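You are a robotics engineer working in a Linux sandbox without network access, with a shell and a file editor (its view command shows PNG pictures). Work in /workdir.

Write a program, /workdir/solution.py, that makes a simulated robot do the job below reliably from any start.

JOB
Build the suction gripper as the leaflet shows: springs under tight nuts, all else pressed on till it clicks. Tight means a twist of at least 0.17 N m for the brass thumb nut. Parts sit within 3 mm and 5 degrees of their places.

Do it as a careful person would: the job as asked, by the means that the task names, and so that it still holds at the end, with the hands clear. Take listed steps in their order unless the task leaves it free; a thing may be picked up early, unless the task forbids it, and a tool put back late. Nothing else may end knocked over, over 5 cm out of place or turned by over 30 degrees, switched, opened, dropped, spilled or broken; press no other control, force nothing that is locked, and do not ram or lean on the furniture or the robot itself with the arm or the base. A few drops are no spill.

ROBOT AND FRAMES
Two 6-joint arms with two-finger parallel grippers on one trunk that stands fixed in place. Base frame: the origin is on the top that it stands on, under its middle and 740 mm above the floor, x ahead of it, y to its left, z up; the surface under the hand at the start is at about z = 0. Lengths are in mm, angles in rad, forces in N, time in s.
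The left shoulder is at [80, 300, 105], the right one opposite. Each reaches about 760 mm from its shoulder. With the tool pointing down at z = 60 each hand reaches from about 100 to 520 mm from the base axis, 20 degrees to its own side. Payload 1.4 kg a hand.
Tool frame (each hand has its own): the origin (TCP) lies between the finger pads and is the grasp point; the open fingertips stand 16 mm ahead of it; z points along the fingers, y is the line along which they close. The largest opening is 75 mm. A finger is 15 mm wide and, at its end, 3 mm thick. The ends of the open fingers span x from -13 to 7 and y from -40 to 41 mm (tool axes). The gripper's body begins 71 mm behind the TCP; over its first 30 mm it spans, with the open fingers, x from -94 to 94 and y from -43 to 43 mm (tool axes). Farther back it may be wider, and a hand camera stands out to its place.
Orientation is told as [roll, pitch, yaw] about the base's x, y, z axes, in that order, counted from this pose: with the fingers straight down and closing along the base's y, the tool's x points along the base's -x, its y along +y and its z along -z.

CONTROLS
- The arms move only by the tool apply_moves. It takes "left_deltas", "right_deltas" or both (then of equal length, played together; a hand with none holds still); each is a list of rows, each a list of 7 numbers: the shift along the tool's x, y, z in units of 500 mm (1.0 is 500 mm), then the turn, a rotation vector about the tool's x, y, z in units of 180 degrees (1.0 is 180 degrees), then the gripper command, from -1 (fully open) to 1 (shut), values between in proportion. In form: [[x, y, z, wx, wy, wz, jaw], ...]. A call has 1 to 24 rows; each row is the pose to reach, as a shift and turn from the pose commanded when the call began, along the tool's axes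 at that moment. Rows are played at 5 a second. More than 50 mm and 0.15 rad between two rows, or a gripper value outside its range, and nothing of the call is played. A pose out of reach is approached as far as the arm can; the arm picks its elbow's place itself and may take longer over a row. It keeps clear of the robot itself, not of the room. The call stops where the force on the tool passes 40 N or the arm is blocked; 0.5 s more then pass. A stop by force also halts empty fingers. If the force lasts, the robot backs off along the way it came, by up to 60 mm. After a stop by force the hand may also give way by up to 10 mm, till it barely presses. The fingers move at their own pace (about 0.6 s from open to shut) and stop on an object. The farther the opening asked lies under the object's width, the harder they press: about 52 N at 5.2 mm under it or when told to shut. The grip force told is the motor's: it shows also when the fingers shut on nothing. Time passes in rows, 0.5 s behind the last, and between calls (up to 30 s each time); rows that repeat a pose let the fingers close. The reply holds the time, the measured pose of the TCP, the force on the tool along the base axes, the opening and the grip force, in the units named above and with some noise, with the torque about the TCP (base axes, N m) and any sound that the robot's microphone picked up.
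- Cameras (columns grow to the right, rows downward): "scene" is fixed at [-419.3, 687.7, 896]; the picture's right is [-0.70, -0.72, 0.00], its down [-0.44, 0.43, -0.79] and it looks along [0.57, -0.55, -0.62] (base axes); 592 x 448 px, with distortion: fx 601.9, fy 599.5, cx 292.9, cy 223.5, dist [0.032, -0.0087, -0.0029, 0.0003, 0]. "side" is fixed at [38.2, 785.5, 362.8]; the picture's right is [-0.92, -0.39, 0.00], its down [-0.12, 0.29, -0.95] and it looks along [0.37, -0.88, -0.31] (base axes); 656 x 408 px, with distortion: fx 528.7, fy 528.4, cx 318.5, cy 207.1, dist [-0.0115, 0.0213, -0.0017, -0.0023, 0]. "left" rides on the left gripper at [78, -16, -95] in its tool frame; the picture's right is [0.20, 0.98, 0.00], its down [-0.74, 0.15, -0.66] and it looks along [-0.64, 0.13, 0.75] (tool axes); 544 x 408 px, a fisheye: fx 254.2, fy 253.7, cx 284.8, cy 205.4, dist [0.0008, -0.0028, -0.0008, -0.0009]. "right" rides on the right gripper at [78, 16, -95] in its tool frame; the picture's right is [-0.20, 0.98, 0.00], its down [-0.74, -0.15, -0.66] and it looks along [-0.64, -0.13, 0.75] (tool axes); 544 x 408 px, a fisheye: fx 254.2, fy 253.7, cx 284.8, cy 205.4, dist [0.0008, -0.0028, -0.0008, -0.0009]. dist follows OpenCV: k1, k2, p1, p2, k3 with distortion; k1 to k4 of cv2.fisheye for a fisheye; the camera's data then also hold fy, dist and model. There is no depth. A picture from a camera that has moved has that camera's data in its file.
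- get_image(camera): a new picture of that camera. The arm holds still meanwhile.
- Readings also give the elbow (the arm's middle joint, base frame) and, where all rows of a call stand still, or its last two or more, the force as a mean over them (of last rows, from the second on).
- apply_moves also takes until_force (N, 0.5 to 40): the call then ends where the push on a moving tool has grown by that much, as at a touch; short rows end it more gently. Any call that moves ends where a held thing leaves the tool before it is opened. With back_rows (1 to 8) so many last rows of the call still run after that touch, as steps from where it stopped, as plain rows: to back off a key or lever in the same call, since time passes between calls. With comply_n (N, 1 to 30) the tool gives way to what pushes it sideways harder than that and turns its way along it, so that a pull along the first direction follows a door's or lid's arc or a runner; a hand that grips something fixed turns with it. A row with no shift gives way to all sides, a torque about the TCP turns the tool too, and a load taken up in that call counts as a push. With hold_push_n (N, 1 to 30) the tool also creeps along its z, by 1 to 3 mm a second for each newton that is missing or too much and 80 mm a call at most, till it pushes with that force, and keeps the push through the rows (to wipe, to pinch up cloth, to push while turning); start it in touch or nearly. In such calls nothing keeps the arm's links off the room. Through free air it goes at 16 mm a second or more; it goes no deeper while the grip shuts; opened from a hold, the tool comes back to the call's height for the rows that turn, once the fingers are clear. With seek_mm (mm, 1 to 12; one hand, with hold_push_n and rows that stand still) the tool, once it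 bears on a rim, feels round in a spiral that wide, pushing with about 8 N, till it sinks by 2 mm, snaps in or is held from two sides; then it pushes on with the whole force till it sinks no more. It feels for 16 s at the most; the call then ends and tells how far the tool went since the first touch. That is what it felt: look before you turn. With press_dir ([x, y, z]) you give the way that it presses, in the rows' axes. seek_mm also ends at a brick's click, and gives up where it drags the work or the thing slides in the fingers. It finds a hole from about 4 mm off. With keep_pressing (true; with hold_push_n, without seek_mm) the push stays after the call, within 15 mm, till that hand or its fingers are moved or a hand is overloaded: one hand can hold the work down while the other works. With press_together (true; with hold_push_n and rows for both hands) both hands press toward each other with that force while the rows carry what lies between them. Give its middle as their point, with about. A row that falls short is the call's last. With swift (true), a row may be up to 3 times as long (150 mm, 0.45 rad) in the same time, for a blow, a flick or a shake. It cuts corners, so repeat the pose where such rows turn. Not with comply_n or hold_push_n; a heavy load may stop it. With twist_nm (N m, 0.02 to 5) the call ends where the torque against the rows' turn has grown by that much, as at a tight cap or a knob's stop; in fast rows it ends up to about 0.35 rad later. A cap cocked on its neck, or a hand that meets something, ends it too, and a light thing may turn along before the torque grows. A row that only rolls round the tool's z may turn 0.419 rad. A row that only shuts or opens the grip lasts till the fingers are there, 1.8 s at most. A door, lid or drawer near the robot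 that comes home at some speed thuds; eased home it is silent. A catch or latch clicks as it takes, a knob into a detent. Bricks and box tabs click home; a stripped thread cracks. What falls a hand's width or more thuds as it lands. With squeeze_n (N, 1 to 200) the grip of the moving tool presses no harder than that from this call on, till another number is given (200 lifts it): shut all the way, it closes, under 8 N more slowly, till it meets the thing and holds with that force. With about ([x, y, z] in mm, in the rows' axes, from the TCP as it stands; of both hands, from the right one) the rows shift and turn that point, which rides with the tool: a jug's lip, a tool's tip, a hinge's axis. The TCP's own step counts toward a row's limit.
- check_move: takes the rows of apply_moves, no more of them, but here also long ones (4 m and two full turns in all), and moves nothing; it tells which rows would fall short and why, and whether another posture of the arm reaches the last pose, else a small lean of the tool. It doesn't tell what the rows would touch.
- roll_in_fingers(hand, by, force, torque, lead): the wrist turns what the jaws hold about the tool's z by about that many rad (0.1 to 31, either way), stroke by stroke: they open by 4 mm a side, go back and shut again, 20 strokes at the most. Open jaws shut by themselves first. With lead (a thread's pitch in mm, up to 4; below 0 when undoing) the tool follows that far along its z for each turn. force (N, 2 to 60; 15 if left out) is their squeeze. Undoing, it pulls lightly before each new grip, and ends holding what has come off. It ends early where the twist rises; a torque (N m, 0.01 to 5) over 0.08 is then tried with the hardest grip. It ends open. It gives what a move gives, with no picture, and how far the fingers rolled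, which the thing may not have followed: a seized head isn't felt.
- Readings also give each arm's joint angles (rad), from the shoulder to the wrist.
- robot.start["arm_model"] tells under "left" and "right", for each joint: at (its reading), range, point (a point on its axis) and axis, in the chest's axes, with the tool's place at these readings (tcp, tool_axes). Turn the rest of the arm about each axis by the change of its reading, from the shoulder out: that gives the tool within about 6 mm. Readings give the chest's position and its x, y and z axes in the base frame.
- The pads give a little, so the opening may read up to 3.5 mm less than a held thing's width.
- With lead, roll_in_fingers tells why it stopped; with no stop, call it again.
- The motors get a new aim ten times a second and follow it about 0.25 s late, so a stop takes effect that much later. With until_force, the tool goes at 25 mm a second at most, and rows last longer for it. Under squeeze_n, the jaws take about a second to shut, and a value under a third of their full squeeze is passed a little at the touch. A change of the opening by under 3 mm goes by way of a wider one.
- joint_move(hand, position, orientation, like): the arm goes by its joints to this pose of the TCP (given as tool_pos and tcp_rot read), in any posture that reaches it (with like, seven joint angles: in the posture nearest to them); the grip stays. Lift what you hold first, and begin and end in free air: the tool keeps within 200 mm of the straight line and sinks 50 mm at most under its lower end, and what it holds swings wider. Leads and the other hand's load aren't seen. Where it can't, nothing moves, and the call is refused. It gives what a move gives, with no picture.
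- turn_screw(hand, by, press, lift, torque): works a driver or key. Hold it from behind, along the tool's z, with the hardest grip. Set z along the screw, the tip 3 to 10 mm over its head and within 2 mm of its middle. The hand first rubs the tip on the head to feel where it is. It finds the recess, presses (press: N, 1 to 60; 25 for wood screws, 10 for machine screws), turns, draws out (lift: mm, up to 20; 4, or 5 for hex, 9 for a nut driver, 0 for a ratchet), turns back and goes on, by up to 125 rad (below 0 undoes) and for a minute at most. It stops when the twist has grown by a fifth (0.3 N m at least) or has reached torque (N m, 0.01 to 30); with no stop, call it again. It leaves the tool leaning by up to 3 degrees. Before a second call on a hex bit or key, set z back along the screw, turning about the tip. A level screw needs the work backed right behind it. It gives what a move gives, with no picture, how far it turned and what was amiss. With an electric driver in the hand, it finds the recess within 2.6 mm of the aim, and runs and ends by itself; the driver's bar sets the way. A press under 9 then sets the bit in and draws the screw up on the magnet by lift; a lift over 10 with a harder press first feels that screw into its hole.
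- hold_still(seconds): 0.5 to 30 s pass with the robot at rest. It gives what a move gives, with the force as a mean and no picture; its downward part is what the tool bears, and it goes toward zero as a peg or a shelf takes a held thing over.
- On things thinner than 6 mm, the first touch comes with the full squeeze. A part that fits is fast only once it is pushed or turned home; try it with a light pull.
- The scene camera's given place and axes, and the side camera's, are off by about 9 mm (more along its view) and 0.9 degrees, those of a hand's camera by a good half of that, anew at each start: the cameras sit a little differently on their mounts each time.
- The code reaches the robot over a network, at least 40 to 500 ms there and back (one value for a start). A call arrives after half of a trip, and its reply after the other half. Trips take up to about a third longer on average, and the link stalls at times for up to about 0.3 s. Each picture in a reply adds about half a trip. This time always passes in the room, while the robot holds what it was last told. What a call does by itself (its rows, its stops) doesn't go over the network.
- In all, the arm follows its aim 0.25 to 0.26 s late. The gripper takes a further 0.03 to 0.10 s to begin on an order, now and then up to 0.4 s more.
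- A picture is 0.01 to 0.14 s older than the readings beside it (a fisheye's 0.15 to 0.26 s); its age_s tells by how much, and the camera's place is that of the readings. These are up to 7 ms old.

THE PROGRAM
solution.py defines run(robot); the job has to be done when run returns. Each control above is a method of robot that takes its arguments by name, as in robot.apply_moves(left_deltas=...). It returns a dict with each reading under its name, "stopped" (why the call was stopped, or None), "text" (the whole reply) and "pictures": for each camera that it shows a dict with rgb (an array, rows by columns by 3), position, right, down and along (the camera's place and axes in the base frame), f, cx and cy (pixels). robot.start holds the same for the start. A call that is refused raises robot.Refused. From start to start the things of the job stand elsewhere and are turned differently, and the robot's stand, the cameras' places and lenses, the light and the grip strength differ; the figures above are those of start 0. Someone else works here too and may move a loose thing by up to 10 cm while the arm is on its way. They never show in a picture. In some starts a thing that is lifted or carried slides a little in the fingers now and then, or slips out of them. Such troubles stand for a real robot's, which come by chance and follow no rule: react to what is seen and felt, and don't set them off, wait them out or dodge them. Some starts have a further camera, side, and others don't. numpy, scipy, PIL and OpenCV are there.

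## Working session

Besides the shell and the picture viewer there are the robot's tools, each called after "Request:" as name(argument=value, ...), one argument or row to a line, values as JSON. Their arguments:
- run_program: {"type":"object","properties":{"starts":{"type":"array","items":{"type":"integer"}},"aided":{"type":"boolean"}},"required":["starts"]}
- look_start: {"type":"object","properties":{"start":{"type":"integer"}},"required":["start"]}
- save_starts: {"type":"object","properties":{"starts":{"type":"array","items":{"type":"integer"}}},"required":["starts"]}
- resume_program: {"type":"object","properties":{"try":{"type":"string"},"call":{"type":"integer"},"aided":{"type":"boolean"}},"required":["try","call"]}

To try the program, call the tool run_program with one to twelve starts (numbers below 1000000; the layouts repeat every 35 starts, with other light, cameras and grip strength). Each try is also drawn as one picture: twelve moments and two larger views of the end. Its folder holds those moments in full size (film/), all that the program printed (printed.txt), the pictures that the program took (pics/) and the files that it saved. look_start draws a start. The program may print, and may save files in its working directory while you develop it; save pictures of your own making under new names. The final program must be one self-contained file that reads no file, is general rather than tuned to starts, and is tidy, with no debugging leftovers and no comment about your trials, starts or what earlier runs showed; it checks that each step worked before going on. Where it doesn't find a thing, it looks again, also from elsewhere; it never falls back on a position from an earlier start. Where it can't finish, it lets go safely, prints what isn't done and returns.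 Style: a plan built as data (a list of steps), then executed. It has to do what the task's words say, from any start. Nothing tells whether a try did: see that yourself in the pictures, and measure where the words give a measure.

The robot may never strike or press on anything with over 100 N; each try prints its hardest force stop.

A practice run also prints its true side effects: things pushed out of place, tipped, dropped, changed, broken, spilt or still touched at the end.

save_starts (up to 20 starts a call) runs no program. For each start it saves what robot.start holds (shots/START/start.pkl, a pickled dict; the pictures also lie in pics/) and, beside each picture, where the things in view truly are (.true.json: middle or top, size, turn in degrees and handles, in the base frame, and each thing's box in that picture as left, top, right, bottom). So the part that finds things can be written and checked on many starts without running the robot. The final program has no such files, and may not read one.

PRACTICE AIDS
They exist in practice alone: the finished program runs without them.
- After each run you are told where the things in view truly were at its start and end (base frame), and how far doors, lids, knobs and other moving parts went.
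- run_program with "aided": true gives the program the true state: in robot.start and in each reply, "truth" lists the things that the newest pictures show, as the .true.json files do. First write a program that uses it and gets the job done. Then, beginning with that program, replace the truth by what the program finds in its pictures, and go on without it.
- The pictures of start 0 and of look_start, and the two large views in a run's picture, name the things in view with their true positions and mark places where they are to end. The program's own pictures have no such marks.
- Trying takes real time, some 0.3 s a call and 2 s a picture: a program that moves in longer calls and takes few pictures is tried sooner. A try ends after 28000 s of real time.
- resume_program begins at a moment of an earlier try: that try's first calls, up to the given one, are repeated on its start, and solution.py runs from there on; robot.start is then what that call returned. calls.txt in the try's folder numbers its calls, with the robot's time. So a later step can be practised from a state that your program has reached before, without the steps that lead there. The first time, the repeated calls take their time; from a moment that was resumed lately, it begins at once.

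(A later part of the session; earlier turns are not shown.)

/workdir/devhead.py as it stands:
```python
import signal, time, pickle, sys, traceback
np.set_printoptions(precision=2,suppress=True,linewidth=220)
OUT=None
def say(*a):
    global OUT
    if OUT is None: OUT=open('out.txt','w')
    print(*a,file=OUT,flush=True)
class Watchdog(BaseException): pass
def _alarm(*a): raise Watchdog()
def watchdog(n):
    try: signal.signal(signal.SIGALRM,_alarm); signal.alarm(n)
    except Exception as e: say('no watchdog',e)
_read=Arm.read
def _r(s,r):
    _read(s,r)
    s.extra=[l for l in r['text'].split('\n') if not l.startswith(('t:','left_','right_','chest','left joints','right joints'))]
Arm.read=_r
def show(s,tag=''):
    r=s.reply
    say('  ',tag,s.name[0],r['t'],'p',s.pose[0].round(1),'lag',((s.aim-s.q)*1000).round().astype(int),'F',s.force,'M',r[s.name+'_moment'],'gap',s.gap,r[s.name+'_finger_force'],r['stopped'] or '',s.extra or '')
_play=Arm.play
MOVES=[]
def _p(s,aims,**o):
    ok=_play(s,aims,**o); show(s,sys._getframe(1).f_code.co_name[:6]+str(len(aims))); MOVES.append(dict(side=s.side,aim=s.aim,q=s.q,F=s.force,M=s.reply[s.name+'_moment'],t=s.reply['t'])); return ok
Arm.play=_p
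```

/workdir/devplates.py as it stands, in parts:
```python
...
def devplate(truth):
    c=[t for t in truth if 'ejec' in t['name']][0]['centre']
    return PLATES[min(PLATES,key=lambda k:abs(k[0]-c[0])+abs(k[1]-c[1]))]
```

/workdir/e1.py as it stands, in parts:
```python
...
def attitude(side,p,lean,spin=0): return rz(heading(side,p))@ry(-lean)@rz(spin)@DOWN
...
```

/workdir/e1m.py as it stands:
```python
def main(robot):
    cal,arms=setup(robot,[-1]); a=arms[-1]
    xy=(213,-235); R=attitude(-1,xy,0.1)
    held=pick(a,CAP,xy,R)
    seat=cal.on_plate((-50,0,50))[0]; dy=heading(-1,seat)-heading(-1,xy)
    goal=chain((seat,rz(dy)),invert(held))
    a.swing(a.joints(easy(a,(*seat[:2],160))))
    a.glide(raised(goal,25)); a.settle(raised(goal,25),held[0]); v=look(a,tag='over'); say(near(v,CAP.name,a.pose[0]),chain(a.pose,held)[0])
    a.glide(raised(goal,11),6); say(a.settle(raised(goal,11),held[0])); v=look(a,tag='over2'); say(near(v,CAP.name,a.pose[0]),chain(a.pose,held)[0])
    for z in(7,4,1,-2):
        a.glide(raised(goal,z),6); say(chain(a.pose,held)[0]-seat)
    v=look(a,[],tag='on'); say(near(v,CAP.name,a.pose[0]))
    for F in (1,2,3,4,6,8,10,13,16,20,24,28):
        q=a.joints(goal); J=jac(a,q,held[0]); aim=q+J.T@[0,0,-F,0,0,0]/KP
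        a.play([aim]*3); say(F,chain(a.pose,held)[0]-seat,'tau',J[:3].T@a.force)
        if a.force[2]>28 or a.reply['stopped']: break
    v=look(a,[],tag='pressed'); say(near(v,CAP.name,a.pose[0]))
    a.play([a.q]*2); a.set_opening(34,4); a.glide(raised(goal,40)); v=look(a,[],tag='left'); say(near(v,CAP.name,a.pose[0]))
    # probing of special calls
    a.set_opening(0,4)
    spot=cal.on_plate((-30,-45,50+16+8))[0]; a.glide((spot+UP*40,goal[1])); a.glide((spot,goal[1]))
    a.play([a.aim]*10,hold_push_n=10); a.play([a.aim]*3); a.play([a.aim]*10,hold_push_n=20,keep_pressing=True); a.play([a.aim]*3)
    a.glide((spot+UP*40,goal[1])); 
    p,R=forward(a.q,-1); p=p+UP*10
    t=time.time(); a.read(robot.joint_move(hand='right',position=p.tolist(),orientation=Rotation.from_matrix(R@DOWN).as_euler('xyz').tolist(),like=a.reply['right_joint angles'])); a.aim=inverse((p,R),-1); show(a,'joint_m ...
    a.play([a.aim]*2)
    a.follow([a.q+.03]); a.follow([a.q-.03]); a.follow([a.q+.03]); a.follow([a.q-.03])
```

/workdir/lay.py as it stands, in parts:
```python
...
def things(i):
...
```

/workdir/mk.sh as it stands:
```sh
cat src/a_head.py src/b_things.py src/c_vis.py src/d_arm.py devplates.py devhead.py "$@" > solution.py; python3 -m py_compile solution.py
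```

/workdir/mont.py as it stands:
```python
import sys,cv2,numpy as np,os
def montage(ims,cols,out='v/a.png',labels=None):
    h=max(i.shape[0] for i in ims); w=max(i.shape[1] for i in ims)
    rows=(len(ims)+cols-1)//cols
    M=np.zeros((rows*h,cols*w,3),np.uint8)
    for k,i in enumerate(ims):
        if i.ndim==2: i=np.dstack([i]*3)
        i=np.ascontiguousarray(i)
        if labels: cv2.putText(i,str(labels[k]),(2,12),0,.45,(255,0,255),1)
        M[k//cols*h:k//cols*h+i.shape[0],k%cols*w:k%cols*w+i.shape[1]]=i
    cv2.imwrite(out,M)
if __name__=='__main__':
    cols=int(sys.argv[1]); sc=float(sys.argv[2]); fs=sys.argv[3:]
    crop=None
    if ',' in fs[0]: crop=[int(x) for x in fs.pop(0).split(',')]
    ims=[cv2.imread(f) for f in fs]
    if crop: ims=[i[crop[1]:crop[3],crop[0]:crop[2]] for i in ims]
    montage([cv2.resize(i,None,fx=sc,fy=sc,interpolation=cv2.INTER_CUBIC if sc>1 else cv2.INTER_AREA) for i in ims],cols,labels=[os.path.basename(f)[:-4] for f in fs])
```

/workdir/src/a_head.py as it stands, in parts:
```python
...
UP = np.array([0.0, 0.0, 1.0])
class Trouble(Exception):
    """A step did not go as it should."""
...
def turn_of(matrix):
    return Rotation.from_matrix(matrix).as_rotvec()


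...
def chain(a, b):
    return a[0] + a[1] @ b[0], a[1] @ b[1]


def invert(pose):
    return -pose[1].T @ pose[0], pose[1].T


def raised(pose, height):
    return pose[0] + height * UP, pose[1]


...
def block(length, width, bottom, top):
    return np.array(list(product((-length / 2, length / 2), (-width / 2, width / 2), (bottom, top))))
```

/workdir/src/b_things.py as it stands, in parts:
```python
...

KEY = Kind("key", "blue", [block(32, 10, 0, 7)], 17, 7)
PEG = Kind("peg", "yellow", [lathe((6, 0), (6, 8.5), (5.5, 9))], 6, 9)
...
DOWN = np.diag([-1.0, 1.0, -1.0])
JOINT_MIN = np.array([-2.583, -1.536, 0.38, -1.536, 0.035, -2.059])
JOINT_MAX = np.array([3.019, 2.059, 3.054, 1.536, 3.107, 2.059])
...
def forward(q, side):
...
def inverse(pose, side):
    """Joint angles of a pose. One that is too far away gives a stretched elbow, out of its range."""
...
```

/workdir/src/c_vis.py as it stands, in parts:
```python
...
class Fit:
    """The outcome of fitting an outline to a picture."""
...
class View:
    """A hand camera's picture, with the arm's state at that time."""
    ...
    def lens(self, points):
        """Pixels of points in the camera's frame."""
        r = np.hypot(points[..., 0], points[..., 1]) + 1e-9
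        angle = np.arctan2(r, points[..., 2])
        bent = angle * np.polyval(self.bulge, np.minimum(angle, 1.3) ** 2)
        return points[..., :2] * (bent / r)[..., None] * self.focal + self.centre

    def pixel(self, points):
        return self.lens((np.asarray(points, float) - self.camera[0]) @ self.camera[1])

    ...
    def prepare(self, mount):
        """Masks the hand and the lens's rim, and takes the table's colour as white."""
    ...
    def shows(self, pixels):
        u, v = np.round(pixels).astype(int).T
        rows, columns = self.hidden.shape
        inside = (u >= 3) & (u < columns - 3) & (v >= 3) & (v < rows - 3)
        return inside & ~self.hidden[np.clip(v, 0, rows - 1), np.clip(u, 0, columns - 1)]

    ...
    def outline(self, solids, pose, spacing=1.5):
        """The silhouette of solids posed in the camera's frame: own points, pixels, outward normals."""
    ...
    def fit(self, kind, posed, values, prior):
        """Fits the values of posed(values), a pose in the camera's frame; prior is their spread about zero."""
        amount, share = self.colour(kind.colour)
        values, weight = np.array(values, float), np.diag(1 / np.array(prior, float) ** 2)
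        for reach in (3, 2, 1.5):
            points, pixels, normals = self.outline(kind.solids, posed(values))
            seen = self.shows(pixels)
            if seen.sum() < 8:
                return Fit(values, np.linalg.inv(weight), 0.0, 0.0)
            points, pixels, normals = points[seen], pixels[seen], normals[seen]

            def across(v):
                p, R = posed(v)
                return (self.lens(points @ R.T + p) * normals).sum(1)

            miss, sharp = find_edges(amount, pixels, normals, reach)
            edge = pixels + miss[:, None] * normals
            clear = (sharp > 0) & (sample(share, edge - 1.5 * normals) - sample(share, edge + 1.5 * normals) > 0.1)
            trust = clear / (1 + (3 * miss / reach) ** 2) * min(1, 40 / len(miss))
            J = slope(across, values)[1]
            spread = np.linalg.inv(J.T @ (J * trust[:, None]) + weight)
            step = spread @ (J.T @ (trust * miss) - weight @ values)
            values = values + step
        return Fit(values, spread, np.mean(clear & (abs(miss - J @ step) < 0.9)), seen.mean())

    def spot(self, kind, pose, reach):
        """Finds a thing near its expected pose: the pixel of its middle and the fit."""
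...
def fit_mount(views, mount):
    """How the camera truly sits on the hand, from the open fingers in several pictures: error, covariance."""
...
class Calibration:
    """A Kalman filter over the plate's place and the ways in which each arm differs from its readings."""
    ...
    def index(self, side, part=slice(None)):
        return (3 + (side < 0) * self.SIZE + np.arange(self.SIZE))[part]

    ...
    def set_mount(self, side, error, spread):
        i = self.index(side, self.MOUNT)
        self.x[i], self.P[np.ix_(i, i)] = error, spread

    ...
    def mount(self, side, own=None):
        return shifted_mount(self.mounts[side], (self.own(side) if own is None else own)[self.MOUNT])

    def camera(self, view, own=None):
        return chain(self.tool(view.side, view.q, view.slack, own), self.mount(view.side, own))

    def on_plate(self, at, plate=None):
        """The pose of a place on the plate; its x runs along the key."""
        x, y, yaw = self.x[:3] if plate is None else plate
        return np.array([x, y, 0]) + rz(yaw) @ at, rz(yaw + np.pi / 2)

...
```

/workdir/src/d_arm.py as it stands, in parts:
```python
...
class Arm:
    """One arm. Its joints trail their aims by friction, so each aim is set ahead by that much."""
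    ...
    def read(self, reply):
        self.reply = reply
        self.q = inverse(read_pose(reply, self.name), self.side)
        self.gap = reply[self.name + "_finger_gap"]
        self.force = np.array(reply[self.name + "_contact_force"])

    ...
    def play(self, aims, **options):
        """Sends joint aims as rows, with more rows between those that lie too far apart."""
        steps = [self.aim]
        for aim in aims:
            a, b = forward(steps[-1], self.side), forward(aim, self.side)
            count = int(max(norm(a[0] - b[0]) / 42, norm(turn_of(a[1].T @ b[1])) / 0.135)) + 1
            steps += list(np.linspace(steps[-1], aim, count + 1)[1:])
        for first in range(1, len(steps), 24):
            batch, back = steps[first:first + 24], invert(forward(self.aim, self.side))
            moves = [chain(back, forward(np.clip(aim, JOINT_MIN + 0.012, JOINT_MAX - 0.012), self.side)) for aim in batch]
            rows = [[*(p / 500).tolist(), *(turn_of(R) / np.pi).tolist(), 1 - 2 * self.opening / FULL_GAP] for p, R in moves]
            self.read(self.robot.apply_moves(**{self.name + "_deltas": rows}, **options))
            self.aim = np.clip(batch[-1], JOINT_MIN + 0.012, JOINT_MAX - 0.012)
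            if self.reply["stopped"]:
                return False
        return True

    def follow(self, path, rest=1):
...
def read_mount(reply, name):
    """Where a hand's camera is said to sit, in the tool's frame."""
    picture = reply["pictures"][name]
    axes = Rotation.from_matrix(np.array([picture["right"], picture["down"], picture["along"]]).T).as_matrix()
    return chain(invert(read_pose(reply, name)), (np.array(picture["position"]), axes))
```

```bash
cd /workdir; cat runs/007_start0/out.txt | cut -c1-260
```

```text
   follow3 r 1.2 p [ 397.6 -292.7  174.6] lag [  6 -17  -8  16  18 -15] F [-0.6 -0.6 -0.4] M [0.0, -0.05, -0.01] gap 75.0 0.1  
   follow11 r 4.1 p [386.1  -7.4 205.5] lag [  6  11   7 -27 -12 -10] F [-2.  -1.2 -2.5] M [-0.03, 0.02, -0.03] gap 75.0 0.1  
   follow6 r 6.3 p [439.7 -24.5 160.5] lag [ -4  19 -19 -18  16 -12] F [-2.1 -1.1 -1.6] M [-0.02, 0.01, -0.03] gap 75.0 0.1  
   follow13 r 10.1 p [372.5 -86.2 155.8] lag [-10 -30  13  16 -16  12] F [2.3 0.7 0.8] M [-0.02, -0.05, -0.01] gap 75.0 0.1  
   follow16 r 14.4 p [291.2 -54.9 157.7] lag [  9 -30  17 -19  18  -9] F [1.6 1.  1.6] M [0.02, 0.02, 0.0] gap 75.0 0.1  
   follow14 r 18.4 p [350.   28.1 162.1] lag [ -4  21 -19  15 -15  12] F [-3.8 -2.7 -1.5] M [-0.05, -0.05, -0.02] gap 75.0 0.1  
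   follow7 r 20.7 p [352.7 -39.1 144.7] lag [ -3 -28   5  11  18 -11] F [ 0.7  0.5 -0.2] M [0.03, -0.02, 0.03] gap 75.0 0.1  
0
0
0
0
0
0
0
0
look 6  0 [0. 0. 0.]
   follow2 r 22.7 p [351.3 -39.7 161.5] lag [  3 -23  17 -23  20 -10] F [2.3 2.2 1.3] M [0.01, 0.04, -0.01] gap 40.3 0.2  
   follow9 r 25.2 p [ 210.7 -234.6  150.4] lag [-11 -20  17  11  16 -12] F [1.4 0.5 0.2] M [0.03, 0.0, -0.02] gap 40.3 0.0  
   follow5 r 26.9 p [ 210.1 -234.6   53.8] lag [-15 -20  16 -22 -17  -1] F [ 1.4  0.8 -0.2] M [-0.07, 0.02, -0.02] gap 40.3 0.0  
   settle2 r 28.0 p [ 213.4 -235.3   53.7] lag [-11 -14  11 -17 -11 -17] F [1.8 0.1 0.8] M [-0.02, 0.03, -0.03] gap 40.3 0.0  
   settle2 r 29.1 p [ 212.1 -235.5   54.5] lag [ -8 -14  16 -13 -17 -13] F [ 0.4 -0.1  0.9] M [-0.04, 0.01, -0.03] gap 40.3 0.0  
look 7 hover blanking cap 0 [0. 0. 0.]
   follow4 r 30.2 p [ 211.6 -236.8   53.3] lag [  11   82  107 -163  -15   -9] F [1.5 2.  0.5] M [-0.04, 0.01, -0.04] gap 40.3 0.1  ["right hand out of reach, approached as far as the arm can: row 1 (row 1: the arm would meet the robot's body; short by 14.0 mm
   settle2 r 31.1 p [ 211.7 -236.9   53.3] lag [  19  152  194 -290  -11   -5] F [0.6 0.3 1.8] M [-0.03, 0.01, -0.03] gap 40.3 0.0  ["right hand out of reach, approached as far as the arm can: row 1 (row 1: the arm would meet the robot's body; short by 30.0 mm
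   settle2 r 32.0 p [ 211.6 -236.9   53.2] lag [  28  222  281 -416   -7   -4] F [-0.1  0.2  0.2] M [-0.03, 0.04, -0.01] gap 40.3 0.1  ["right hand out of reach, approached as far as the arm can: row 1 (row 1: the arm would meet the robot's body; short by 31.0
   settle2 r 32.9 p [ 211.6 -236.9   53.2] lag [  36  292  367 -543   -5   -2] F [0.2 0.  1. ] M [-0.01, 0.01, -0.04] gap 40.3 0.1  ["right hand out of reach, approached as far as the arm can: row 1 (row 1: the arm would meet the robot's body; short by 30.0 mm
   settle2 r 33.8 p [ 211.4 -236.9   53.1] lag [  45  363  453 -669   -4   -4] F [ 0.8 -0.2  0.5] M [-0.01, 0.01, -0.01] gap 40.3 0.1  ["right hand out of reach, approached as far as the arm can: row 1 (row 1: the arm would meet the robot's body; short by 30.0
   settle2 r 34.7 p [ 211.4 -237.    53.1] lag [  53  433  539 -795   -3   -2] F [0.2 1.5 0.9] M [-0.01, 0.04, -0.01] gap 40.3 0.1  ["right hand out of reach, approached as far as the arm can: row 1 (row 1: the arm would meet the robot's body; short by 29.0 mm
   settle2 r 35.6 p [ 211.3 -236.9   53. ] lag [  61  504  624 -921   -2   -2] F [0.  0.9 0.3] M [-0.02, 0.03, -0.01] gap 40.3 0.0  ["right hand out of reach, approached as far as the arm can: row 1 (row 1: the arm would meet the robot's body; short by 30.0 mm
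   settle2 r 36.5 p [ 211.3 -236.9   53. ] lag [   68   574   680 -1048    -1    -1] F [ 0.2  1.3 -0.3] M [-0.05, 0.01, 0.02] gap 40.3 0.1  ["right hand out of reach, approached as far as the arm can: row 1 (row 1: the arm would meet the robot's body; short by
   settle2 r 37.5 p [ 226.3 -230.4   49.8] lag [   75   645   669 -1094    -1    -2] F [-0.8 -0.1  0.8] M [-0.03, 0.03, -0.01] gap 40.3 0.1  
look 8 around blanking cap 0 [0. 0. 0.]
   set_op6 r 40.1 p [ 225.8 -230.5   48.9] lag [   74   644   666 -1092     0    -1] F [0.9 0.1 0.8] M [-0.05, -0.01, -0.05] gap 0.0 40.1  
held [22.17  0.   45.66]
   follow3 r 41.6 p [ 266.7 -220.1  136.3] lag [  46 -427  587 -410   25   22] F [-1.5 -0.8  0.5] M [0.02, -0.03, 0.04] gap 0.0 40.6  ['right hand out of reach, approached as far as the arm can: row 4 (row 4: joint 4 at its end (1 is at the shoulder); short by
look 9 lifted blanking cap 0 [0. 0. 0.]
{'name': 'blanking cap', 'centre': [213.0, -235.0, 9.0], 'size': [18.0, 18.0, 18.0], 'yaw': -144.0, 'tilt': 0, 'foot_top_z': [0.0, 18.0]} [ 238.91 -230.24  104.08]
   follow4 r 42.8 p [ 263.1 -222.4  137.6] lag [  48 -419  239  -83   28   22] F [-0.9 -0.5 -0.7] M [0.04, -0.05, 0.01] gap 0.0 39.8  ['right hand out of reach, approached as far as the arm can: row 1 (row 1: joint 4 at its end (1 is at the shoulder); short by
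   follow7 r 43.7 p [ 268.2 -220.1  133.3] lag [ 474  202 -441 -102   23   20] F [-2.3  0.  -2.1] M [-0.02, 0.0, 0.03] gap 0.0 40.0  ['right hand out of reach, approached as far as the arm can: row 1 (row 1: joint 4 at its end (1 is at the shoulder); short by 
   follow9 r 44.6 p [ 271.  -225.3  133.8] lag [ 497  157 -235 -343   16   -7] F [ 0.2  0.2 -0.2] M [-0.02, -0.03, 0.02] gap 0.0 40.3  ['right hand out of reach, approached as far as the arm can: row 1 (row 1: joint 4 at its end (1 is at the shoulder); short b
   settle2 r 46.9 p [197.9  37.2 180.5] lag [ 438   94  -80 -327  185 -187] F [-0.9 -1.1 -0.8] M [-0.03, 0.01, 0.01] gap 0.0 40.4  
   settle2 r 49.0 p [ 268.5 -162.9  129.9] lag [ 250  154 -264 -115  227 -152] F [1.  1.1 0.2] M [0.06, -0.01, -0.01] gap 0.0 40.6  ['right hand out of reach, approached as far as the arm can: row 7 (row 7: joint 4 at its end (1 is at the shoulder); short by 3
   settle2 r 50.9 p [238.5 -14.4 134.1] lag [ 231  105  -76 -190  214 -219] F [-1.2 -1.7 -1.3] M [-0.02, -0.01, 0.01] gap 0.0 39.8  
   settle2 r 52.7 p [ 329.9 -143.5  111.4] lag [ 260  132 -240 -190  182 -210] F [0.9 1.1 0.3] M [0.0, 0.06, -0.02] gap 0.0 39.7  
   settle2 r 54.6 p [297.8  -2.8 212.5] lag [ 285    0   38 -235  123 -244] F [ 0.4  1.1 -0.5] M [-0.02, 0.03, 0.0] gap 0.0 39.5  
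   settle2 r 56.3 p [251.5 -63.  113.1] lag [ 200  147 -117 -171  242 -251] F [0.1 0.2 1.4] M [0.05, -0.02, -0.02] gap 0.0 40.2  
   settle2 r 57.8 p [318.3 -77.1 112. ] lag [ 233  144 -184 -214  188 -231] F [-1.6 -1.2 -0.1] M [-0.02, 0.03, 0.04] gap 0.0 40.3  
   settle2 r 59.3 p [303.5 -15.  196.2] lag [ 266  -12   75 -259  146 -267] F [0.5 0.2 0.3] M [-0.01, -0.04, -0.01] gap 0.0 40.4  
look 10 over 0 [0. 0. 0.]
{'name': 'blanking cap', 'centre': [213.0, -235.0, 9.0], 'size': [18.0, 18.0, 18.0], 'yaw': -144.0, 'tilt': 0, 'foot_top_z': [0.0, 18.0]} [300.35 -17.61 145.6 ]
   follow16 r 64.3 p [ 254.2 -121.   108.7] lag [ 233  151 -206 -172  176 -219] F [ 0.5  0.8 -0.1] M [-0.04, -0.01, 0.0] gap 0.0 39.8  
   settle2 r 66.0 p [301.7 -14.3 139.3] lag [ 249  112  -98 -206  188 -266] F [-1.1 -1.5 -0.4] M [-0.02, 0.05, -0.02] gap 0.0 39.3  
   settle2 r 67.5 p [253.1 -54.7  86.4] lag [ 203  115 -103 -182  250 -264] F [ 0.9  0.2 -0.1] M [0.01, 0.01, 0.0] gap 0.0 40.0  
   settle2 r 69.2 p [ 334.5 -144.    99.3] lag [ 251  131 -235 -217  169 -227] F [0.4 0.7 0. ] M [0.04, 0.04, -0.04] gap 0.0 40.2  
   settle2 r 71.0 p [286.3   9.6 160.8] lag [ 259   92  -79 -179  135 -253] F [-0.7  0.  -0.4] M [-0.05, 0.0, 0.02] gap 0.0 39.9  
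   settle2 r 72.9 p [248.  -76.6 121.6] lag [ 205  146 -140 -146  271 -211] F [-0.1 -0.2  0.5] M [0.04, 0.01, -0.02] gap 0.0 40.4  
   settle2 r 74.4 p [277.8 -53.7 119.5] lag [ 231  101  -92 -245  231 -237] F [-1.3 -1.  -0.7] M [0.02, 0.04, 0.03] gap 0.0 40.4  
   settle2 r 75.7 p [299.5 -53.7  90.9] lag [ 209  155 -158 -194  177 -269] F [-1.1 -0.2  0.4] M [-0.05, 0.0, -0.05] gap 0.0 40.3  
   settle2 r 77.0 p [292.6 -46.2 156.5] lag [ 247   65  -26 -219  156 -267] F [-0.3 -0.3  0.3] M [-0.01, 0.0, 0.03] gap 0.0 40.5  
5.2569429447855685
look 11 over2 0 [0. 0. 0.]
{'name': 'blanking cap', 'centre': [213.0, -235.0, 9.0], 'size': [18.0, 18.0, 18.0], 'yaw': -144.0, 'tilt': 0, 'foot_top_z': [0.0, 18.0]} [285.15 -51.32 106.54]
   follow10 r 80.6 p [ 253.5 -121.2  112.8] lag [ 229  181 -197 -181  184 -210] F [-0.2 -0.6  0. ] M [-0.01, -0.01, 0.0] gap 0.0 40.3  
[-62.25 -74.9   19.11]
   follow17 r 85.3 p [ 253.5 -118.9  110.9] lag [ 236  183 -236 -176  205 -223] F [-0.9 -1.4 -1.4] M [-0.03, 0.04, -0.04] gap 0.0 40.1  
[-62.65 -71.23  17.46]
   follow17 r 90.0 p [ 252.4 -118.4  108.9] lag [ 234  187 -237 -178  206 -227] F [-1.4 -1.7 -0.4] M [-0.02, 0.02, -0.04] gap 0.0 40.3  
[-63.73 -70.65  15.43]
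   follow17 r 94.7 p [ 251.7 -118.   104.8] lag [ 231  185 -240 -175  205 -230] F [-1.  -1.9 -0.3] M [-0.01, 0.01, -0.03] gap 0.0 40.1  
[-64.47 -70.26  11.38]
look 12 on 0 [0. 0. 0.]
{'name': 'blanking cap', 'centre': [213.0, -235.0, 9.0], 'size': [18.0, 18.0, 18.0], 'yaw': -144.0, 'tilt': 0, 'foot_top_z': [0.0, 18.0]}
   main3 r 96.3 p [ 250.8 -118.1  105.4] lag [ 224  171 -223 -152  191 -215] F [-0.8 -0.8 -0.7] M [0.01, -0.02, 0.03] gap 0.0 39.7  
1 [-65.57 -70.34  12.1 ] tau [ 0.02  0.29  0.51  0.32 -0.01  0.  ]
   main3 r 97.5 p [ 250.7 -118.   105.4] lag [ 224  175 -220 -153  192 -216] F [-0.7 -1.2 -0.6] M [0.0, -0.02, -0.01] gap 0.0 40.4  
2 [-65.66 -70.24  12.1 ] tau [-0.1   0.27  0.56  0.39  0.06 -0.02]
   main3 r 98.8 p [ 250.9 -117.8  105.3] lag [ 223  179 -217 -153  191 -217] F [ 0.3  0.  -0.6] M [0.02, -0.03, -0.01] gap 0.0 39.8  
3 [-65.41 -70.07  11.96] tau [-0.08  0.18  0.08 -0.07  0.05 -0.02]
   main3 r 100.1 p [ 250.8 -117.7  105.1] lag [ 222  183 -215 -153  191 -217] F [ 0.4  0.2 -0.2] M [0.0, 0.0, -0.02] gap 0.0 40.1  
4 [-65.51 -69.97  11.76] tau [-0.06  0.04 -0.08 -0.12  0.03 -0.01]
   main3 r 101.4 p [ 248.3 -118.4  103.4] lag [ 219  192 -218 -154  192 -217] F [0.1 0.  0.9] M [-0.01, 0.03, -0.03] gap 0.0 39.9  
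6 [-68.29 -70.93  10.27] tau [-0.03 -0.3  -0.24 -0.01  0.01 -0.  ]
   main3 r 102.7 p [ 246.  -119.5  101. ] lag [ 218  198 -222 -156  193 -217] F [0.  0.  0.4] M [-0.03, 0.01, 0.02] gap 0.0 39.6  
8 [-70.97 -72.33   8.06] tau [ 0.   -0.13 -0.1   0.   -0.    0.  ]
   main3 r 104.0 p [ 243.8 -120.3   98.2] lag [ 216  201 -224 -158  194 -218] F [0.6 0.  1.3] M [-0.01, 0.0, -0.02] gap 0.0 39.9  
10 [-73.76 -73.49   5.64] tau [-0.15 -0.44 -0.44 -0.11  0.09 -0.03]
   main3 r 105.3 p [ 239.1 -121.9   92.1] lag [ 211  204 -235 -157  195 -217] F [ 0.2 -0.7  0.3] M [-0.02, 0.03, 0.0] gap 0.0 39.8  
13 [-79.25 -75.89   0.1 ] tau [-0.21 -0.08  0.04  0.11  0.13 -0.04]
   main3 r 106.5 p [ 236.6 -122.9   86.6] lag [ 210  206 -241 -152  199 -218] F [ 0.5 -0.2  0.8] M [-0.03, 0.02, 0.01] gap 0.0 40.4  
16 [-82.4  -77.1   -4.84] tau [-0.17 -0.27 -0.25 -0.05  0.1  -0.03]
   main3 r 107.8 p [ 232.  -123.7   80.2] lag [ 204  210 -248 -150  203 -217] F [0.2 0.1 0.6] M [-0.05, 0.01, -0.01] gap 0.0 40.3  
20 [-87.88 -78.61 -10.61] tau [-0.03 -0.21 -0.21 -0.06  0.02 -0.  ]
   main3 r 109.1 p [ 226.3 -125.6   73.2] lag [ 199  222 -267 -139  208 -218] F [ 0.6 -0.2  1.3] M [-0.04, -0.03, -0.01] gap 0.0 39.9  
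24 [-94.38 -80.97 -17.03] tau [-0.2  -0.44 -0.39 -0.06  0.12 -0.04]
   main3 r 110.4 p [ 220.8 -125.6   66.1] lag [ 188  224 -275 -133  213 -218] F [ 0.3 -0.4  1. ] M [-0.05, 0.04, 0.01] gap 0.0 39.8  
28 [-100.59  -81.68  -23.36] tau [-0.17 -0.32 -0.21  0.04  0.1  -0.03]
look 13 pressed 0 [0. 0. 0.]
{'name': 'blanking cap', 'centre': [213.0, -235.0, 9.0], 'size': [18.0, 18.0, 18.0], 'yaw': -144.0, 'tilt': 0, 'foot_top_z': [0.0, 18.0]}
   main2 r 112.4 p [ 145.2 -160.4  101.4] lag [ 162  242 -251 -164  213 -191] F [1.6 0.7 0.3] M [0.0, -0.03, 0.02] gap 0.0 40.1  
   set_op4 r 114.0 p [ 144.6 -161.3  101. ] lag [ 168  242 -256 -165  214 -193] F [ 1.6 -0.2  0. ] M [0.04, -0.03, 0.03] gap 34.1 0.0  
   follow11 r 115.3 p [ 113.6 -164.3  136.2] lag [ 427  531 -852 -275  539 -545] F [1.  1.2 0.2] M [0.01, -0.03, 0.02] gap 34.1 0.1  ['right hand out of reach, approached as far as the arm can: row 3 (row 3: joint 4 at its end (1 is at the shoulder); short by 
look 14 left 0 [0. 0. 0.]
{'name': 'blanking cap', 'centre': [213.0, -235.0, 9.0], 'size': [18.0, 18.0, 18.0], 'yaw': -144.0, 'tilt': 0, 'foot_top_z': [0.0, 18.0]}
   set_op4 r 117.3 p [ 113.1 -163.9  137. ] lag [ 431  532 -854 -278  545 -549] F [ 1.2 -0.4  0.7] M [0.0, -0.06, 0.01] gap 0.0 39.9  
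   follow13 r 118.2 p [ 112.6 -163.   137.5] lag [ 296  411 -601 -409  527 -689] F [1.4 0.3 0.6] M [0.03, 0.0, 0.05] gap 0.0 40.0  ['right hand out of reach, approached as far as the arm can: row 1 (row 1: joint 4 at its end (1 is at the shoulder); short by 24
   follow13 r 119.1 p [ 110.9 -161.6  138.2] lag [ 296  432 -467 -565  537 -701] F [1.4 0.5 0.6] M [-0.02, -0.02, 0.04] gap 0.0 40.0  ['right hand out of reach, approached as far as the arm can: row 1 (row 1: joint 4 at its end (1 is at the shoulder); short by
   main10 r 121.8 p [  84.1 -149.3  109.5] lag [ 169  479 -625 -406  585 -854] F [ 1.9 -0.2  0.2] M [-0.02, -0.02, 0.0] gap 0.0 40.0  
   main3 r 123.1 p [  84.8 -148.5  109. ] lag [ 169  480 -626 -400  587 -860] F [ 2.7 -0.9  0.4] M [-0.04, 0.04, 0.04] gap 0.0 40.1  
   main10 r 125.7 p [  53.5 -127.6   61.5] lag [  -53   502  -829   -59   639 -1125] F [0.9 0.4 0.2] M [0.01, 0.03, 0.02] gap 0.0 40.1  
   main3 r 127.0 p [  53.6 -125.    59.1] lag [  -64   500  -835   -33   640 -1142] F [ 1.9 -0.2  0.7] M [-0.06, -0.01, 0.04] gap 0.0 40.5  
   follow14 r 128.5 p [ 19.2 -54.2 116.6] lag [ -426   791 -1035   456   768 -2148] F [1.8 0.2 1.3] M [-0.04, 0.01, 0.03] gap 0.0 39.8  ['right hand out of reach, approached as far as the arm can: row 4 (row 4: joint 6 at its end (1 is at the shoulder); short 
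   joint_move 0.4 r 129.4 p [ 21.2 -53.7 119.4] lag [  3 -11 -22  26   2 -15] F [ 1.4 -0.5 -1. ] M [-0.01, 0.01, 0.02] gap 0.0 40.7  
   main2 r 130.5 p [ 20.6 -55.  119.1] lag [  5 -14 -19  14   5  -5] F [ 0.  -0.1 -1.2] M [0.02, -0.02, -0.01] gap 0.0 39.7  
   follow2 r 131.8 p [ 13.2 -65.1  95.2] lag [ 5  7 13 19 14  6] F [0.3 0.8 0.5] M [0.05, -0.03, 0.02] gap 0.0 40.2  
   follow2 r 133.1 p [ 22.3 -56.3 117.6] lag [  4 -13 -17 -31 -12   0] F [-1.1  1.3 -0.3] M [-0.06, 0.01, -0.04] gap 0.0 39.9  
   follow2 r 134.4 p [ 14.1 -68.5  96.6] lag [15 14 18  0 20 23] F [ 0.  -0.8  0.3] M [0.04, -0.03, 0.04] gap 0.0 40.1  
   follow2 r 135.7 p [ 20.1 -59.  119.9] lag [-15   3 -18 -23 -26 -22] F [ 0.  -0.3 -0.4] M [-0.05, 0.03, -0.02] gap 0.0 39.7  
```

```bash
cd /workdir; ls runs/007_start0/pics | head -20; python3 mont.py 3 1 $(ls runs/007_start0/pics/*right.png | sed -n 2,7p)
```

```text
000_left.json
000_left.png
000_right.json
000_right.png
000_scene.json
000_scene.png
000_side.json
000_side.png
003_right.json
003_right.png
006_right.json
006_right.png
008_right.json
008_right.png
011_right.json
011_right.png
013_right.json
013_right.png
016_right.json
016_right.png
```

View /workdir/v/a.png

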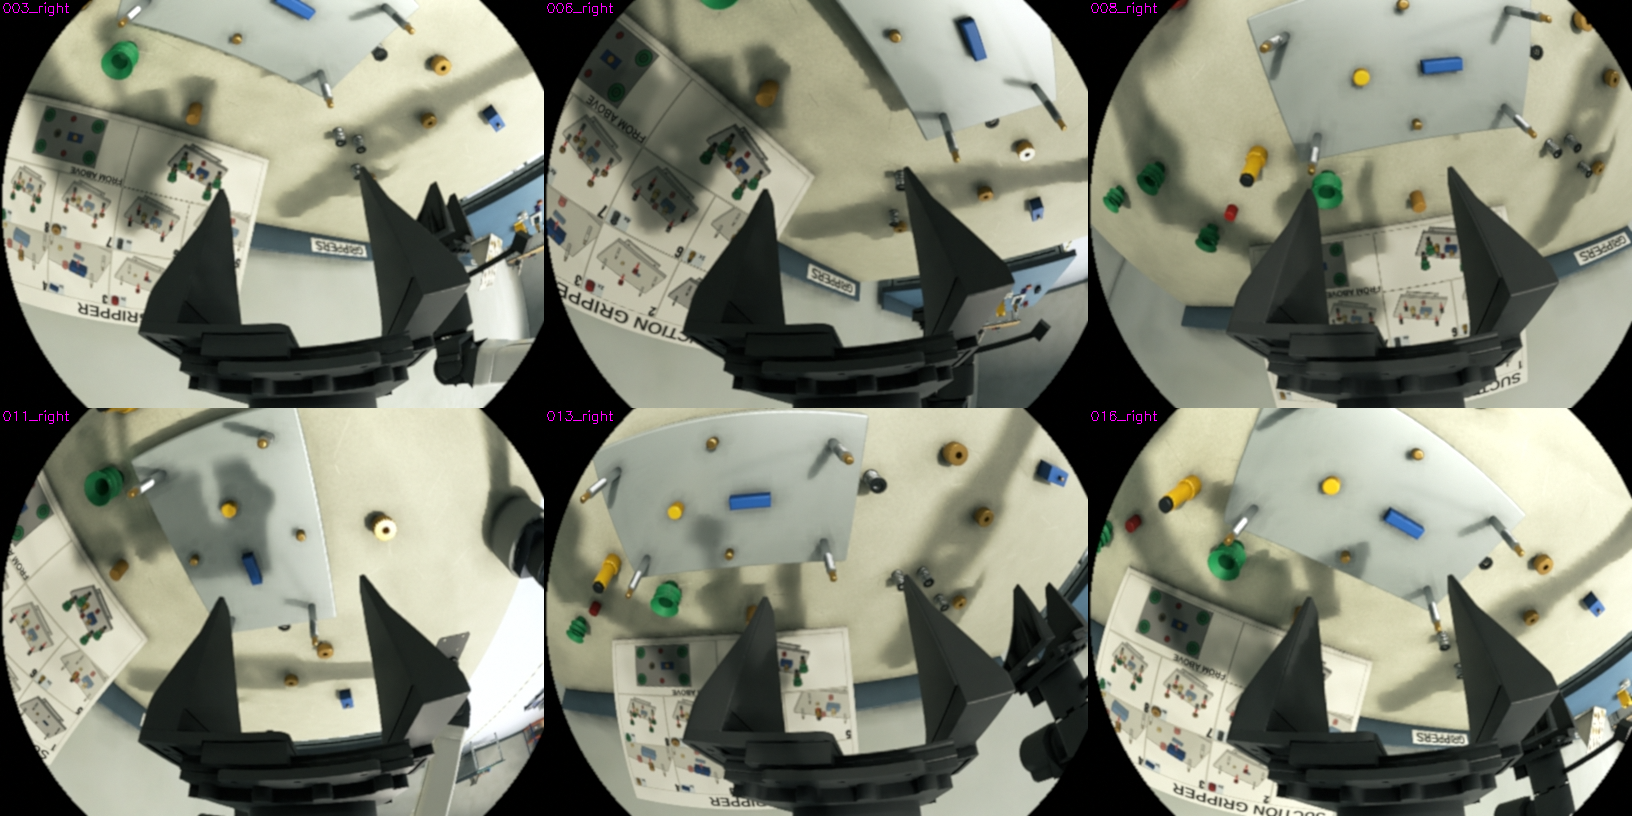

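```bash
cd /workdir; cat > off.py <<'E'
import pickle,time,sys
exec(''.join(open('src/'+f).read() for f in('a_head.py','b_things.py','c_vis.py','d_arm.py')))
import lay,devplates
from mont import montage
np.set_printoptions(precision=2,suppress=True,linewidth=220)
def load(run,st,nm=6):
    s0=pickle.load(open(f'shots/{st}/start.pkl','rb')); cal=Calibration({1:read_mount(s0,'left'),-1:read_mount(s0,'right')}); V=[]
    for e in pickle.load(open(f'runs/{run}/views.pkl','rb')):
        v=View(e['pic'],e['side'],e['q'],e['slack'],e['gap']); v.tag=e['tag']; v.truth=e['truth']; V.append(v)
    for sg in(1,-1):
        vs=[v for v in V if v.side==sg and v.gap>74][:nm]
        if vs: cal.set_mount(sg,*fit_mount(vs,cal.mounts[sg]))
    cal.x[:2]=devplates.devplate(lay.things(st)); cal.x[1]+=.7; cal.P[:3,:3]=np.diag([.01,.01,1e-8])
    for v in V: v.prepare(cal.mount(v.side)); v.camera=cal.camera(v)
    return cal,V
def crop(v,px,outl=(),half=30,sc=4,img=None):
    o=np.round(px).astype(int)-half; im=cv2.warpAffine(v.rgb[...,::-1] if img is None else img,np.array([[sc,0,-1.*sc*o[0]],[0,sc,-1.*sc*o[1]]]),(2*half*sc,)*2,flags=cv2.INTER_CUBIC)
    if im.ndim==2: im=np.dstack([im]*3)
    for w in outl: cv2.circle(im,tuple(np.round((w-o)*sc).astype(int)),1,(255,0,255),-1)
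    return im
E
cat > t11.py <<'E'
from off import *
cal,V=load('007_start0',0); ims=[]
for v in V[:6]:
    pose=cal.on_plate((0,24,50)); e=v.pixel(pose[0]+UP*3.5); px,fit=v.spot(KEY,pose,45); print(e,px,fit.support,fit.visible)
    ims.append(crop(v,px,v.outline(KEY.solids,chain(invert(v.camera),pose),3)[1]+px-e,sc=6))
montage(ims,3)
E
timeout 100 python3 t11.py
```

```text
[285.97  -2.2 ] [294.68   4.27] 0.775 0.5970149253731343
[425.23  30.25] [428.11  38.6 ] 0.4520547945205479 1.0
[347.18  63.85] [353.03  64.82] 0.323943661971831 1.0
[249.67 154.56] [252.55 160.38] 0.4745762711864407 1.0
[197.15  96.02] [205.88  92.09] 0.6111111111111112 1.0
[309.92 112.97] [314.9  115.58] 0.2876712328767123 1.0
```

View /workdir/v/a.png

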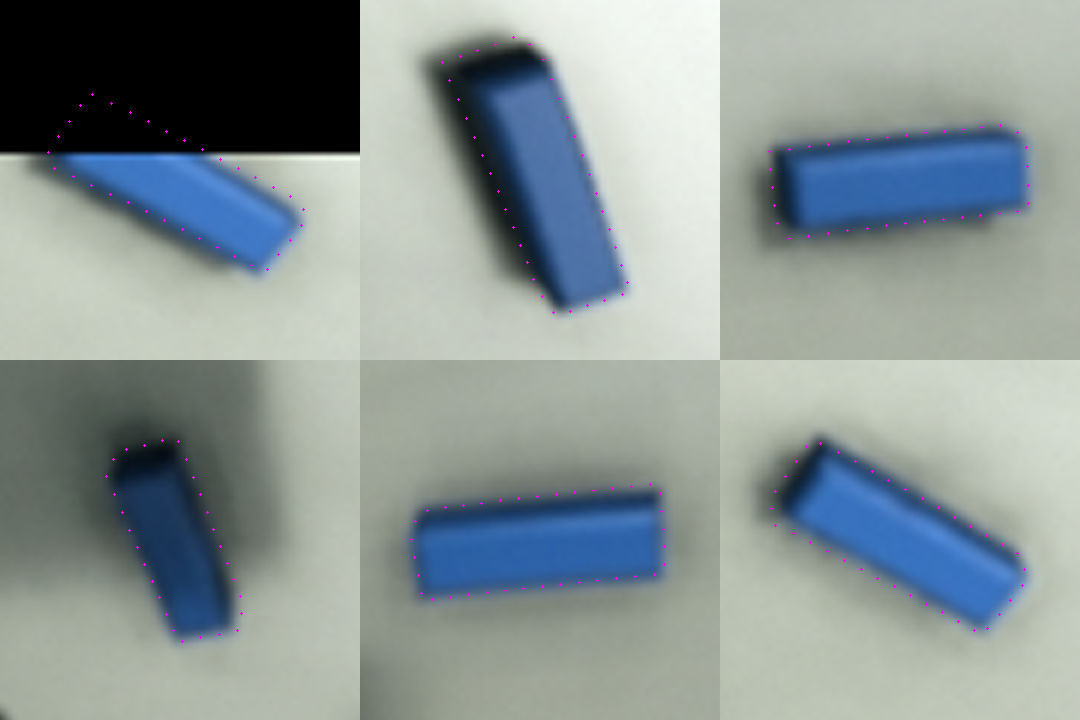

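```bash
cd /workdir; python3 - <<'E'
import re
s=open('src/b_things.py').read()
s=s.replace('[block(32, 10, 0, 7)]','[block(32, 10, 5.5, 7)]')
open('src/b_things.py','w').write(s)
s=open('src/c_vis.py').read()
s=s.replace('''        values, weight = np.array(values, float), np.diag(1 / np.array(prior, float) ** 2)
        for reach in (3, 2, 1.5):
            points, pixels, normals = self.outline(kind.solids, posed(values))
            seen = self.shows(pixels)
            if seen.sum() < 8:
                return Fit(values, np.linalg.inv(weight), 0.0, 0.0)
            points, pixels, normals = points[seen], pixels[seen], normals[seen]

            def across(v):
                p, R = posed(v)
                return (self.lens(points @ R.T + p) * normals).sum(1)
''','''        # One more value: by how many pixels blur and shading swell the outline.
        values, weight = np.r_[values, 0.0], np.diag(1 / np.r_[prior, 0.4] ** 2)
        for reach in (3, 2, 1.5):
            points, pixels, normals = self.outline(kind.solids, posed(values[:-1]))
            pixels = pixels + (values[-1] - 0.35) * normals
            seen = self.shows(pixels)
            if seen.sum() < 8:
                return Fit(values[:-1], np.linalg.inv(weight)[:-1, :-1], 0.0, 0.0)
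            points, pixels, normals = points[seen], pixels[seen], normals[seen]

            def across(v):
                p, R = posed(v[:-1])
                return (self.lens(points @ R.T + p) * normals).sum(1) + v[-1]
''')
s=s.replace('return Fit(values, spread, np.mean','return Fit(values[:-1], spread[:-1, :-1], np.mean')
open('src/c_vis.py','w').write(s)
s=open('src/d_arm.py').read()
s=s.replace('''            if self.reply["stopped"]:
                return False
        return True
''','''            if self.reply["stopped"] or "out of reach" in self.reply["text"]:
                why = self.reply["stopped"] or "a pose was out of reach"
                self.regain()
                raise Trouble(f"the {self.name} arm was stopped: {why}")

    def regain(self, lift=0.0):
        """Gives the arm a known aim again after a call that has changed it."""
        p, R = raised(forward(np.clip(self.q, JOINT_MIN + 0.03, JOINT_MAX - 0.03), self.side), lift)
        self.read(self.robot.joint_move(hand=self.name, position=p.tolist(), like=self.reply[self.name + "_joint angles"],
                                        orientation=Rotation.from_matrix(R @ DOWN).as_euler("xyz").tolist()))
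        self.aim = inverse((p, R), self.side)
''')
open('src/d_arm.py','w').write(s)
s=open('devhead.py').read()
s=s.replace("""    ok=_play(s,aims,**o);""","""    _play(s,aims,**o);""").replace("; return ok","")
s+='''_regain=Arm.regain
def _rg(s,*a):
    show(s,'before regain'); _regain(s,*a); show(s,'regain')
Arm.regain=_rg
'''
open('devhead.py','w').write(s)
E
timeout 100 python3 t11.py; timeout 300 python3 t10.py; grep -a "robot's body" runs/007_start0/out.txt | head -1
```

```text
[285.97  -2.2 ] [294.83   4.55] 1.0 0.6307692307692307
[425.23  30.25] [429.24  39.13] 0.8985507246376812 1.0
[347.18  63.85] [353.58  64.  ] 0.9558823529411765 1.0
[249.67 154.56] [252.62 160.69] 0.8148148148148148 1.0
[197.15  96.02] [205.96  91.91] 1.0 1.0
[309.92 112.97] [316.24 114.87] 0.9855072463768116 1.0
[-6.91  3.21  9.1 ] [0.2  0.13 0.11] [0.34 0.62 0.4 ]
[-1.3   3.92  7.39] [-0.11 -0.26 -0.1 ] [0.38 0.59 0.42]
0:0.0 0:0.0 0:0.0 0:0.0 0:0.0 0:0.0 0:0.0 0:0.0 8:25.1 7:1.8 5:1.5 6:1.3 6:0.6 6:0.5 5:1.1 6:1.0 2:0.8 5:1.1 8:0.6 8:0.2 8:1.2 5:0.3 7:0.5 1:0.7 4:0.3 4:0.7 8:1.3 7:1.2 8:0.7 7:0.8 7:1.1 7:0.5 5:0.4 5:0.4 5:1.2 6:1.1 7:1.5 8:0.6 5:0.5 7:0.7 2:0.7 1:0.5 0:0.0 3:0.5 0:0.0 0:0.0 3:0.3 2:1.0 1:0.5 0:0.0 0:0.0 0:0.0 0:0.0 0:0.0 0:0.0 0:0.0 0:0.0 6:10.8 8:1.3 7:0.9 7:0.9 5:0.8 5:0.6 2:0.9 2:1.1 8:0.8 7:0.6 2:1.1 6:0.6 5:0.1 8:0.9 2:0.6 8:0.7 7:0.3 5:0.7 6:0.2 5:0.3 7:0.5 8:0.5 7:0.3 7:0.5 4:0.3 7:0.8 7:0.7 6:0.3 7:0.4 0:0.0 4:0.4 0:0.0 3:0.2 4:0.3 0:0.0 5:0.3 7:0.4 0:0.0 0:0.0 4:0.8 5:0.1 0.04298880635475626
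key 43 [ 0.32  0.1   0.88 -0.24]
peg 54 [ 0.14 -0.03  1.   -0.45]
port 110 [ 0.22  0.26  1.   -0.18]
stud tip 201 [ 0.19 -0.08  0.96 -0.55]
[ 0.14  0.46 -0.29  4.51 -0.92 -0.72] [3.73 3.6  1.24] [ 0.7  -1.18  0.14  0.24  1.1  -0.17 -0.07 -0.01 -0.03 -0.16 -0.  ] [-6.81  3.44  8.81]
[-0.28  0.21 -1.61 -2.15 -0.54  0.35] [4.37 0.52 2.73] [ 0.02 -0.7   0.36  0.08  1.25 -0.15 -0.06 -0.02 -0.03 -0.11 -0.01] [-1.15  4.01  7.37]
vacuum ejector 18 [1.15 0.25 0.83] [ 0.44 -0.91  0.72] [1.84 0.77 0.99]
silencer 19 [1.39 0.93 1.  ] [ 0.77 -0.54  1.  ] [1.98 1.44 1.  ]
brass thumb nut 69 [1.77 1.57 0.93] [0.8  0.43 0.8 ] [2.81 2.56 1.  ]
spring 27 [ 1.27 -0.8   0.8 ] [ 0.65 -2.1   0.69] [2.19 0.99 0.95]
box probe 15 [0.71 0.28 0.7 ] [ 0.32 -0.08  0.59] [1.36 1.35 0.81]
suction cup 48 [ 0.82 -0.44  0.78] [ 0.28 -1.39  0.61] [1.43 0.5  0.95]
blanking cap 19 [ 1.55 -0.22  0.89] [ 0.56 -2.64  0.05] [10.9   1.22  1.  ]
[ 3.31 -2.86 -0.43] [ 0.02  0.04 -0.49] [0.4  0.68 0.47]
5:2.8 0:0.0 0:0.0 0:0.0 5:0.8 7:1.3 6:1.1 5:1.5 7:1.2 5:0.9 5:0.9 6:0.7 5:0.3 6:0.4 8:0.5 7:0.5 4:2.2 5:1.4 1:1.7 0.045822632940191975
key 9 [ 0.41  0.14  0.88 -0.3 ]
peg 15 [ 0.17 -0.1   0.97 -0.53]
port 25 [ 0.22  0.26  1.   -0.33]
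stud tip 38 [ 0.19  0.01  0.95 -0.64]
[0. 0. 0. 0. 0. 0.] [0. 0. 0.] [ 0.   -0.8   0.34  0.23  0.69 -0.15 -0.06 -0.04 -0.04 -0.12 -0.15] [0. 0. 0.]
[-0.02  0.03 -0.28  1.28 -0.32 -0.79] [ 4.43 -0.21  1.56] [-0.29 -0.71  0.35 -0.09  1.21 -0.17 -0.08  0.   -0.13 -0.22 -0.16] [ 3.84 -3.9  -0.49]
box probe 9 [1.36 0.98 0.79] [ 0.59 -0.21  0.66] [2.11 1.83 0.84]
blanking cap 12 [ 1.46 -0.94  1.  ] [ 0.71 -1.79  0.85] [2.42 0.28 1.  ]
suction cup 7 [0.82 0.04 0.74] [ 0.35 -1.93  0.55] [2.15 0.2  0.83]
silencer 6 [1.08 0.43 1.  ] [0.74 0.18 1.  ] [2.68 2.14 1.  ]
spring 9 [ 2.04 -0.58  0.32] [ 0.6  -1.08  0.23] [5.28 0.17 0.55]
brass thumb nut 7 [0.89 0.58 0.79] [0.27 0.22 0.61] [2.66 2.45 0.83]
   follow4 r 30.2 p [ 211.6 -236.8   53.3] lag [  11   82  107 -163  -15   -9] F [1.5 2.  0.5] M [-0.04, 0.01, -0.04] gap 40.3 0.1  ["right hand out of reach, approached as far as the arm can: row 1 (row 1: the arm would meet the robot's body; short by 14.0 mm and 0.035 rad)"]
```

```bash
cd /workdir; python3 - <<'E'
s=open('e1m.py').read()
s=s.replace("xy=(213,-235); R=attitude(-1,xy,0.1)","""back=invert(forward(a.aim,-1))
    for lean,spin,z in product((-.3,0,.25),(0,.7,1.4),(25,100)):
        rows=[]
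        for r in range(280,40,-10):
            p=np.array([60+r,-300,z]); m=chain(back,(p,attitude(-1,p,lean,spin))); rows.append([*(m[0]/500).tolist(),*(turn_of(m[1])/np.pi).tolist(),-1])
        say(lean,spin,z,robot.check_move(right_deltas=rows)['text'][:420])
    xy=(486,-305); R=attitude(-1,xy,0.15)""")
s=s.replace("a.play([a.aim]*10,hold_push_n=10); a.play([a.aim]*3); a.play([a.aim]*10,hold_push_n=20,keep_pressing=True); a.play([a.aim]*3)","a.play([a.aim]*10,hold_push_n=10); a.play([a.aim]*3); a.play([a.aim]*20,hold_push_n=20,keep_pressing=True); a.play([a.aim]*3); a.regain(10)")
s=s[:s.index("    p,R=forward(a.q,-1); p=p+UP*10")]
open('e1m.py','w').write(s)
E
sh mk.sh e1.py e1m.py
```

```text
(no output)
```

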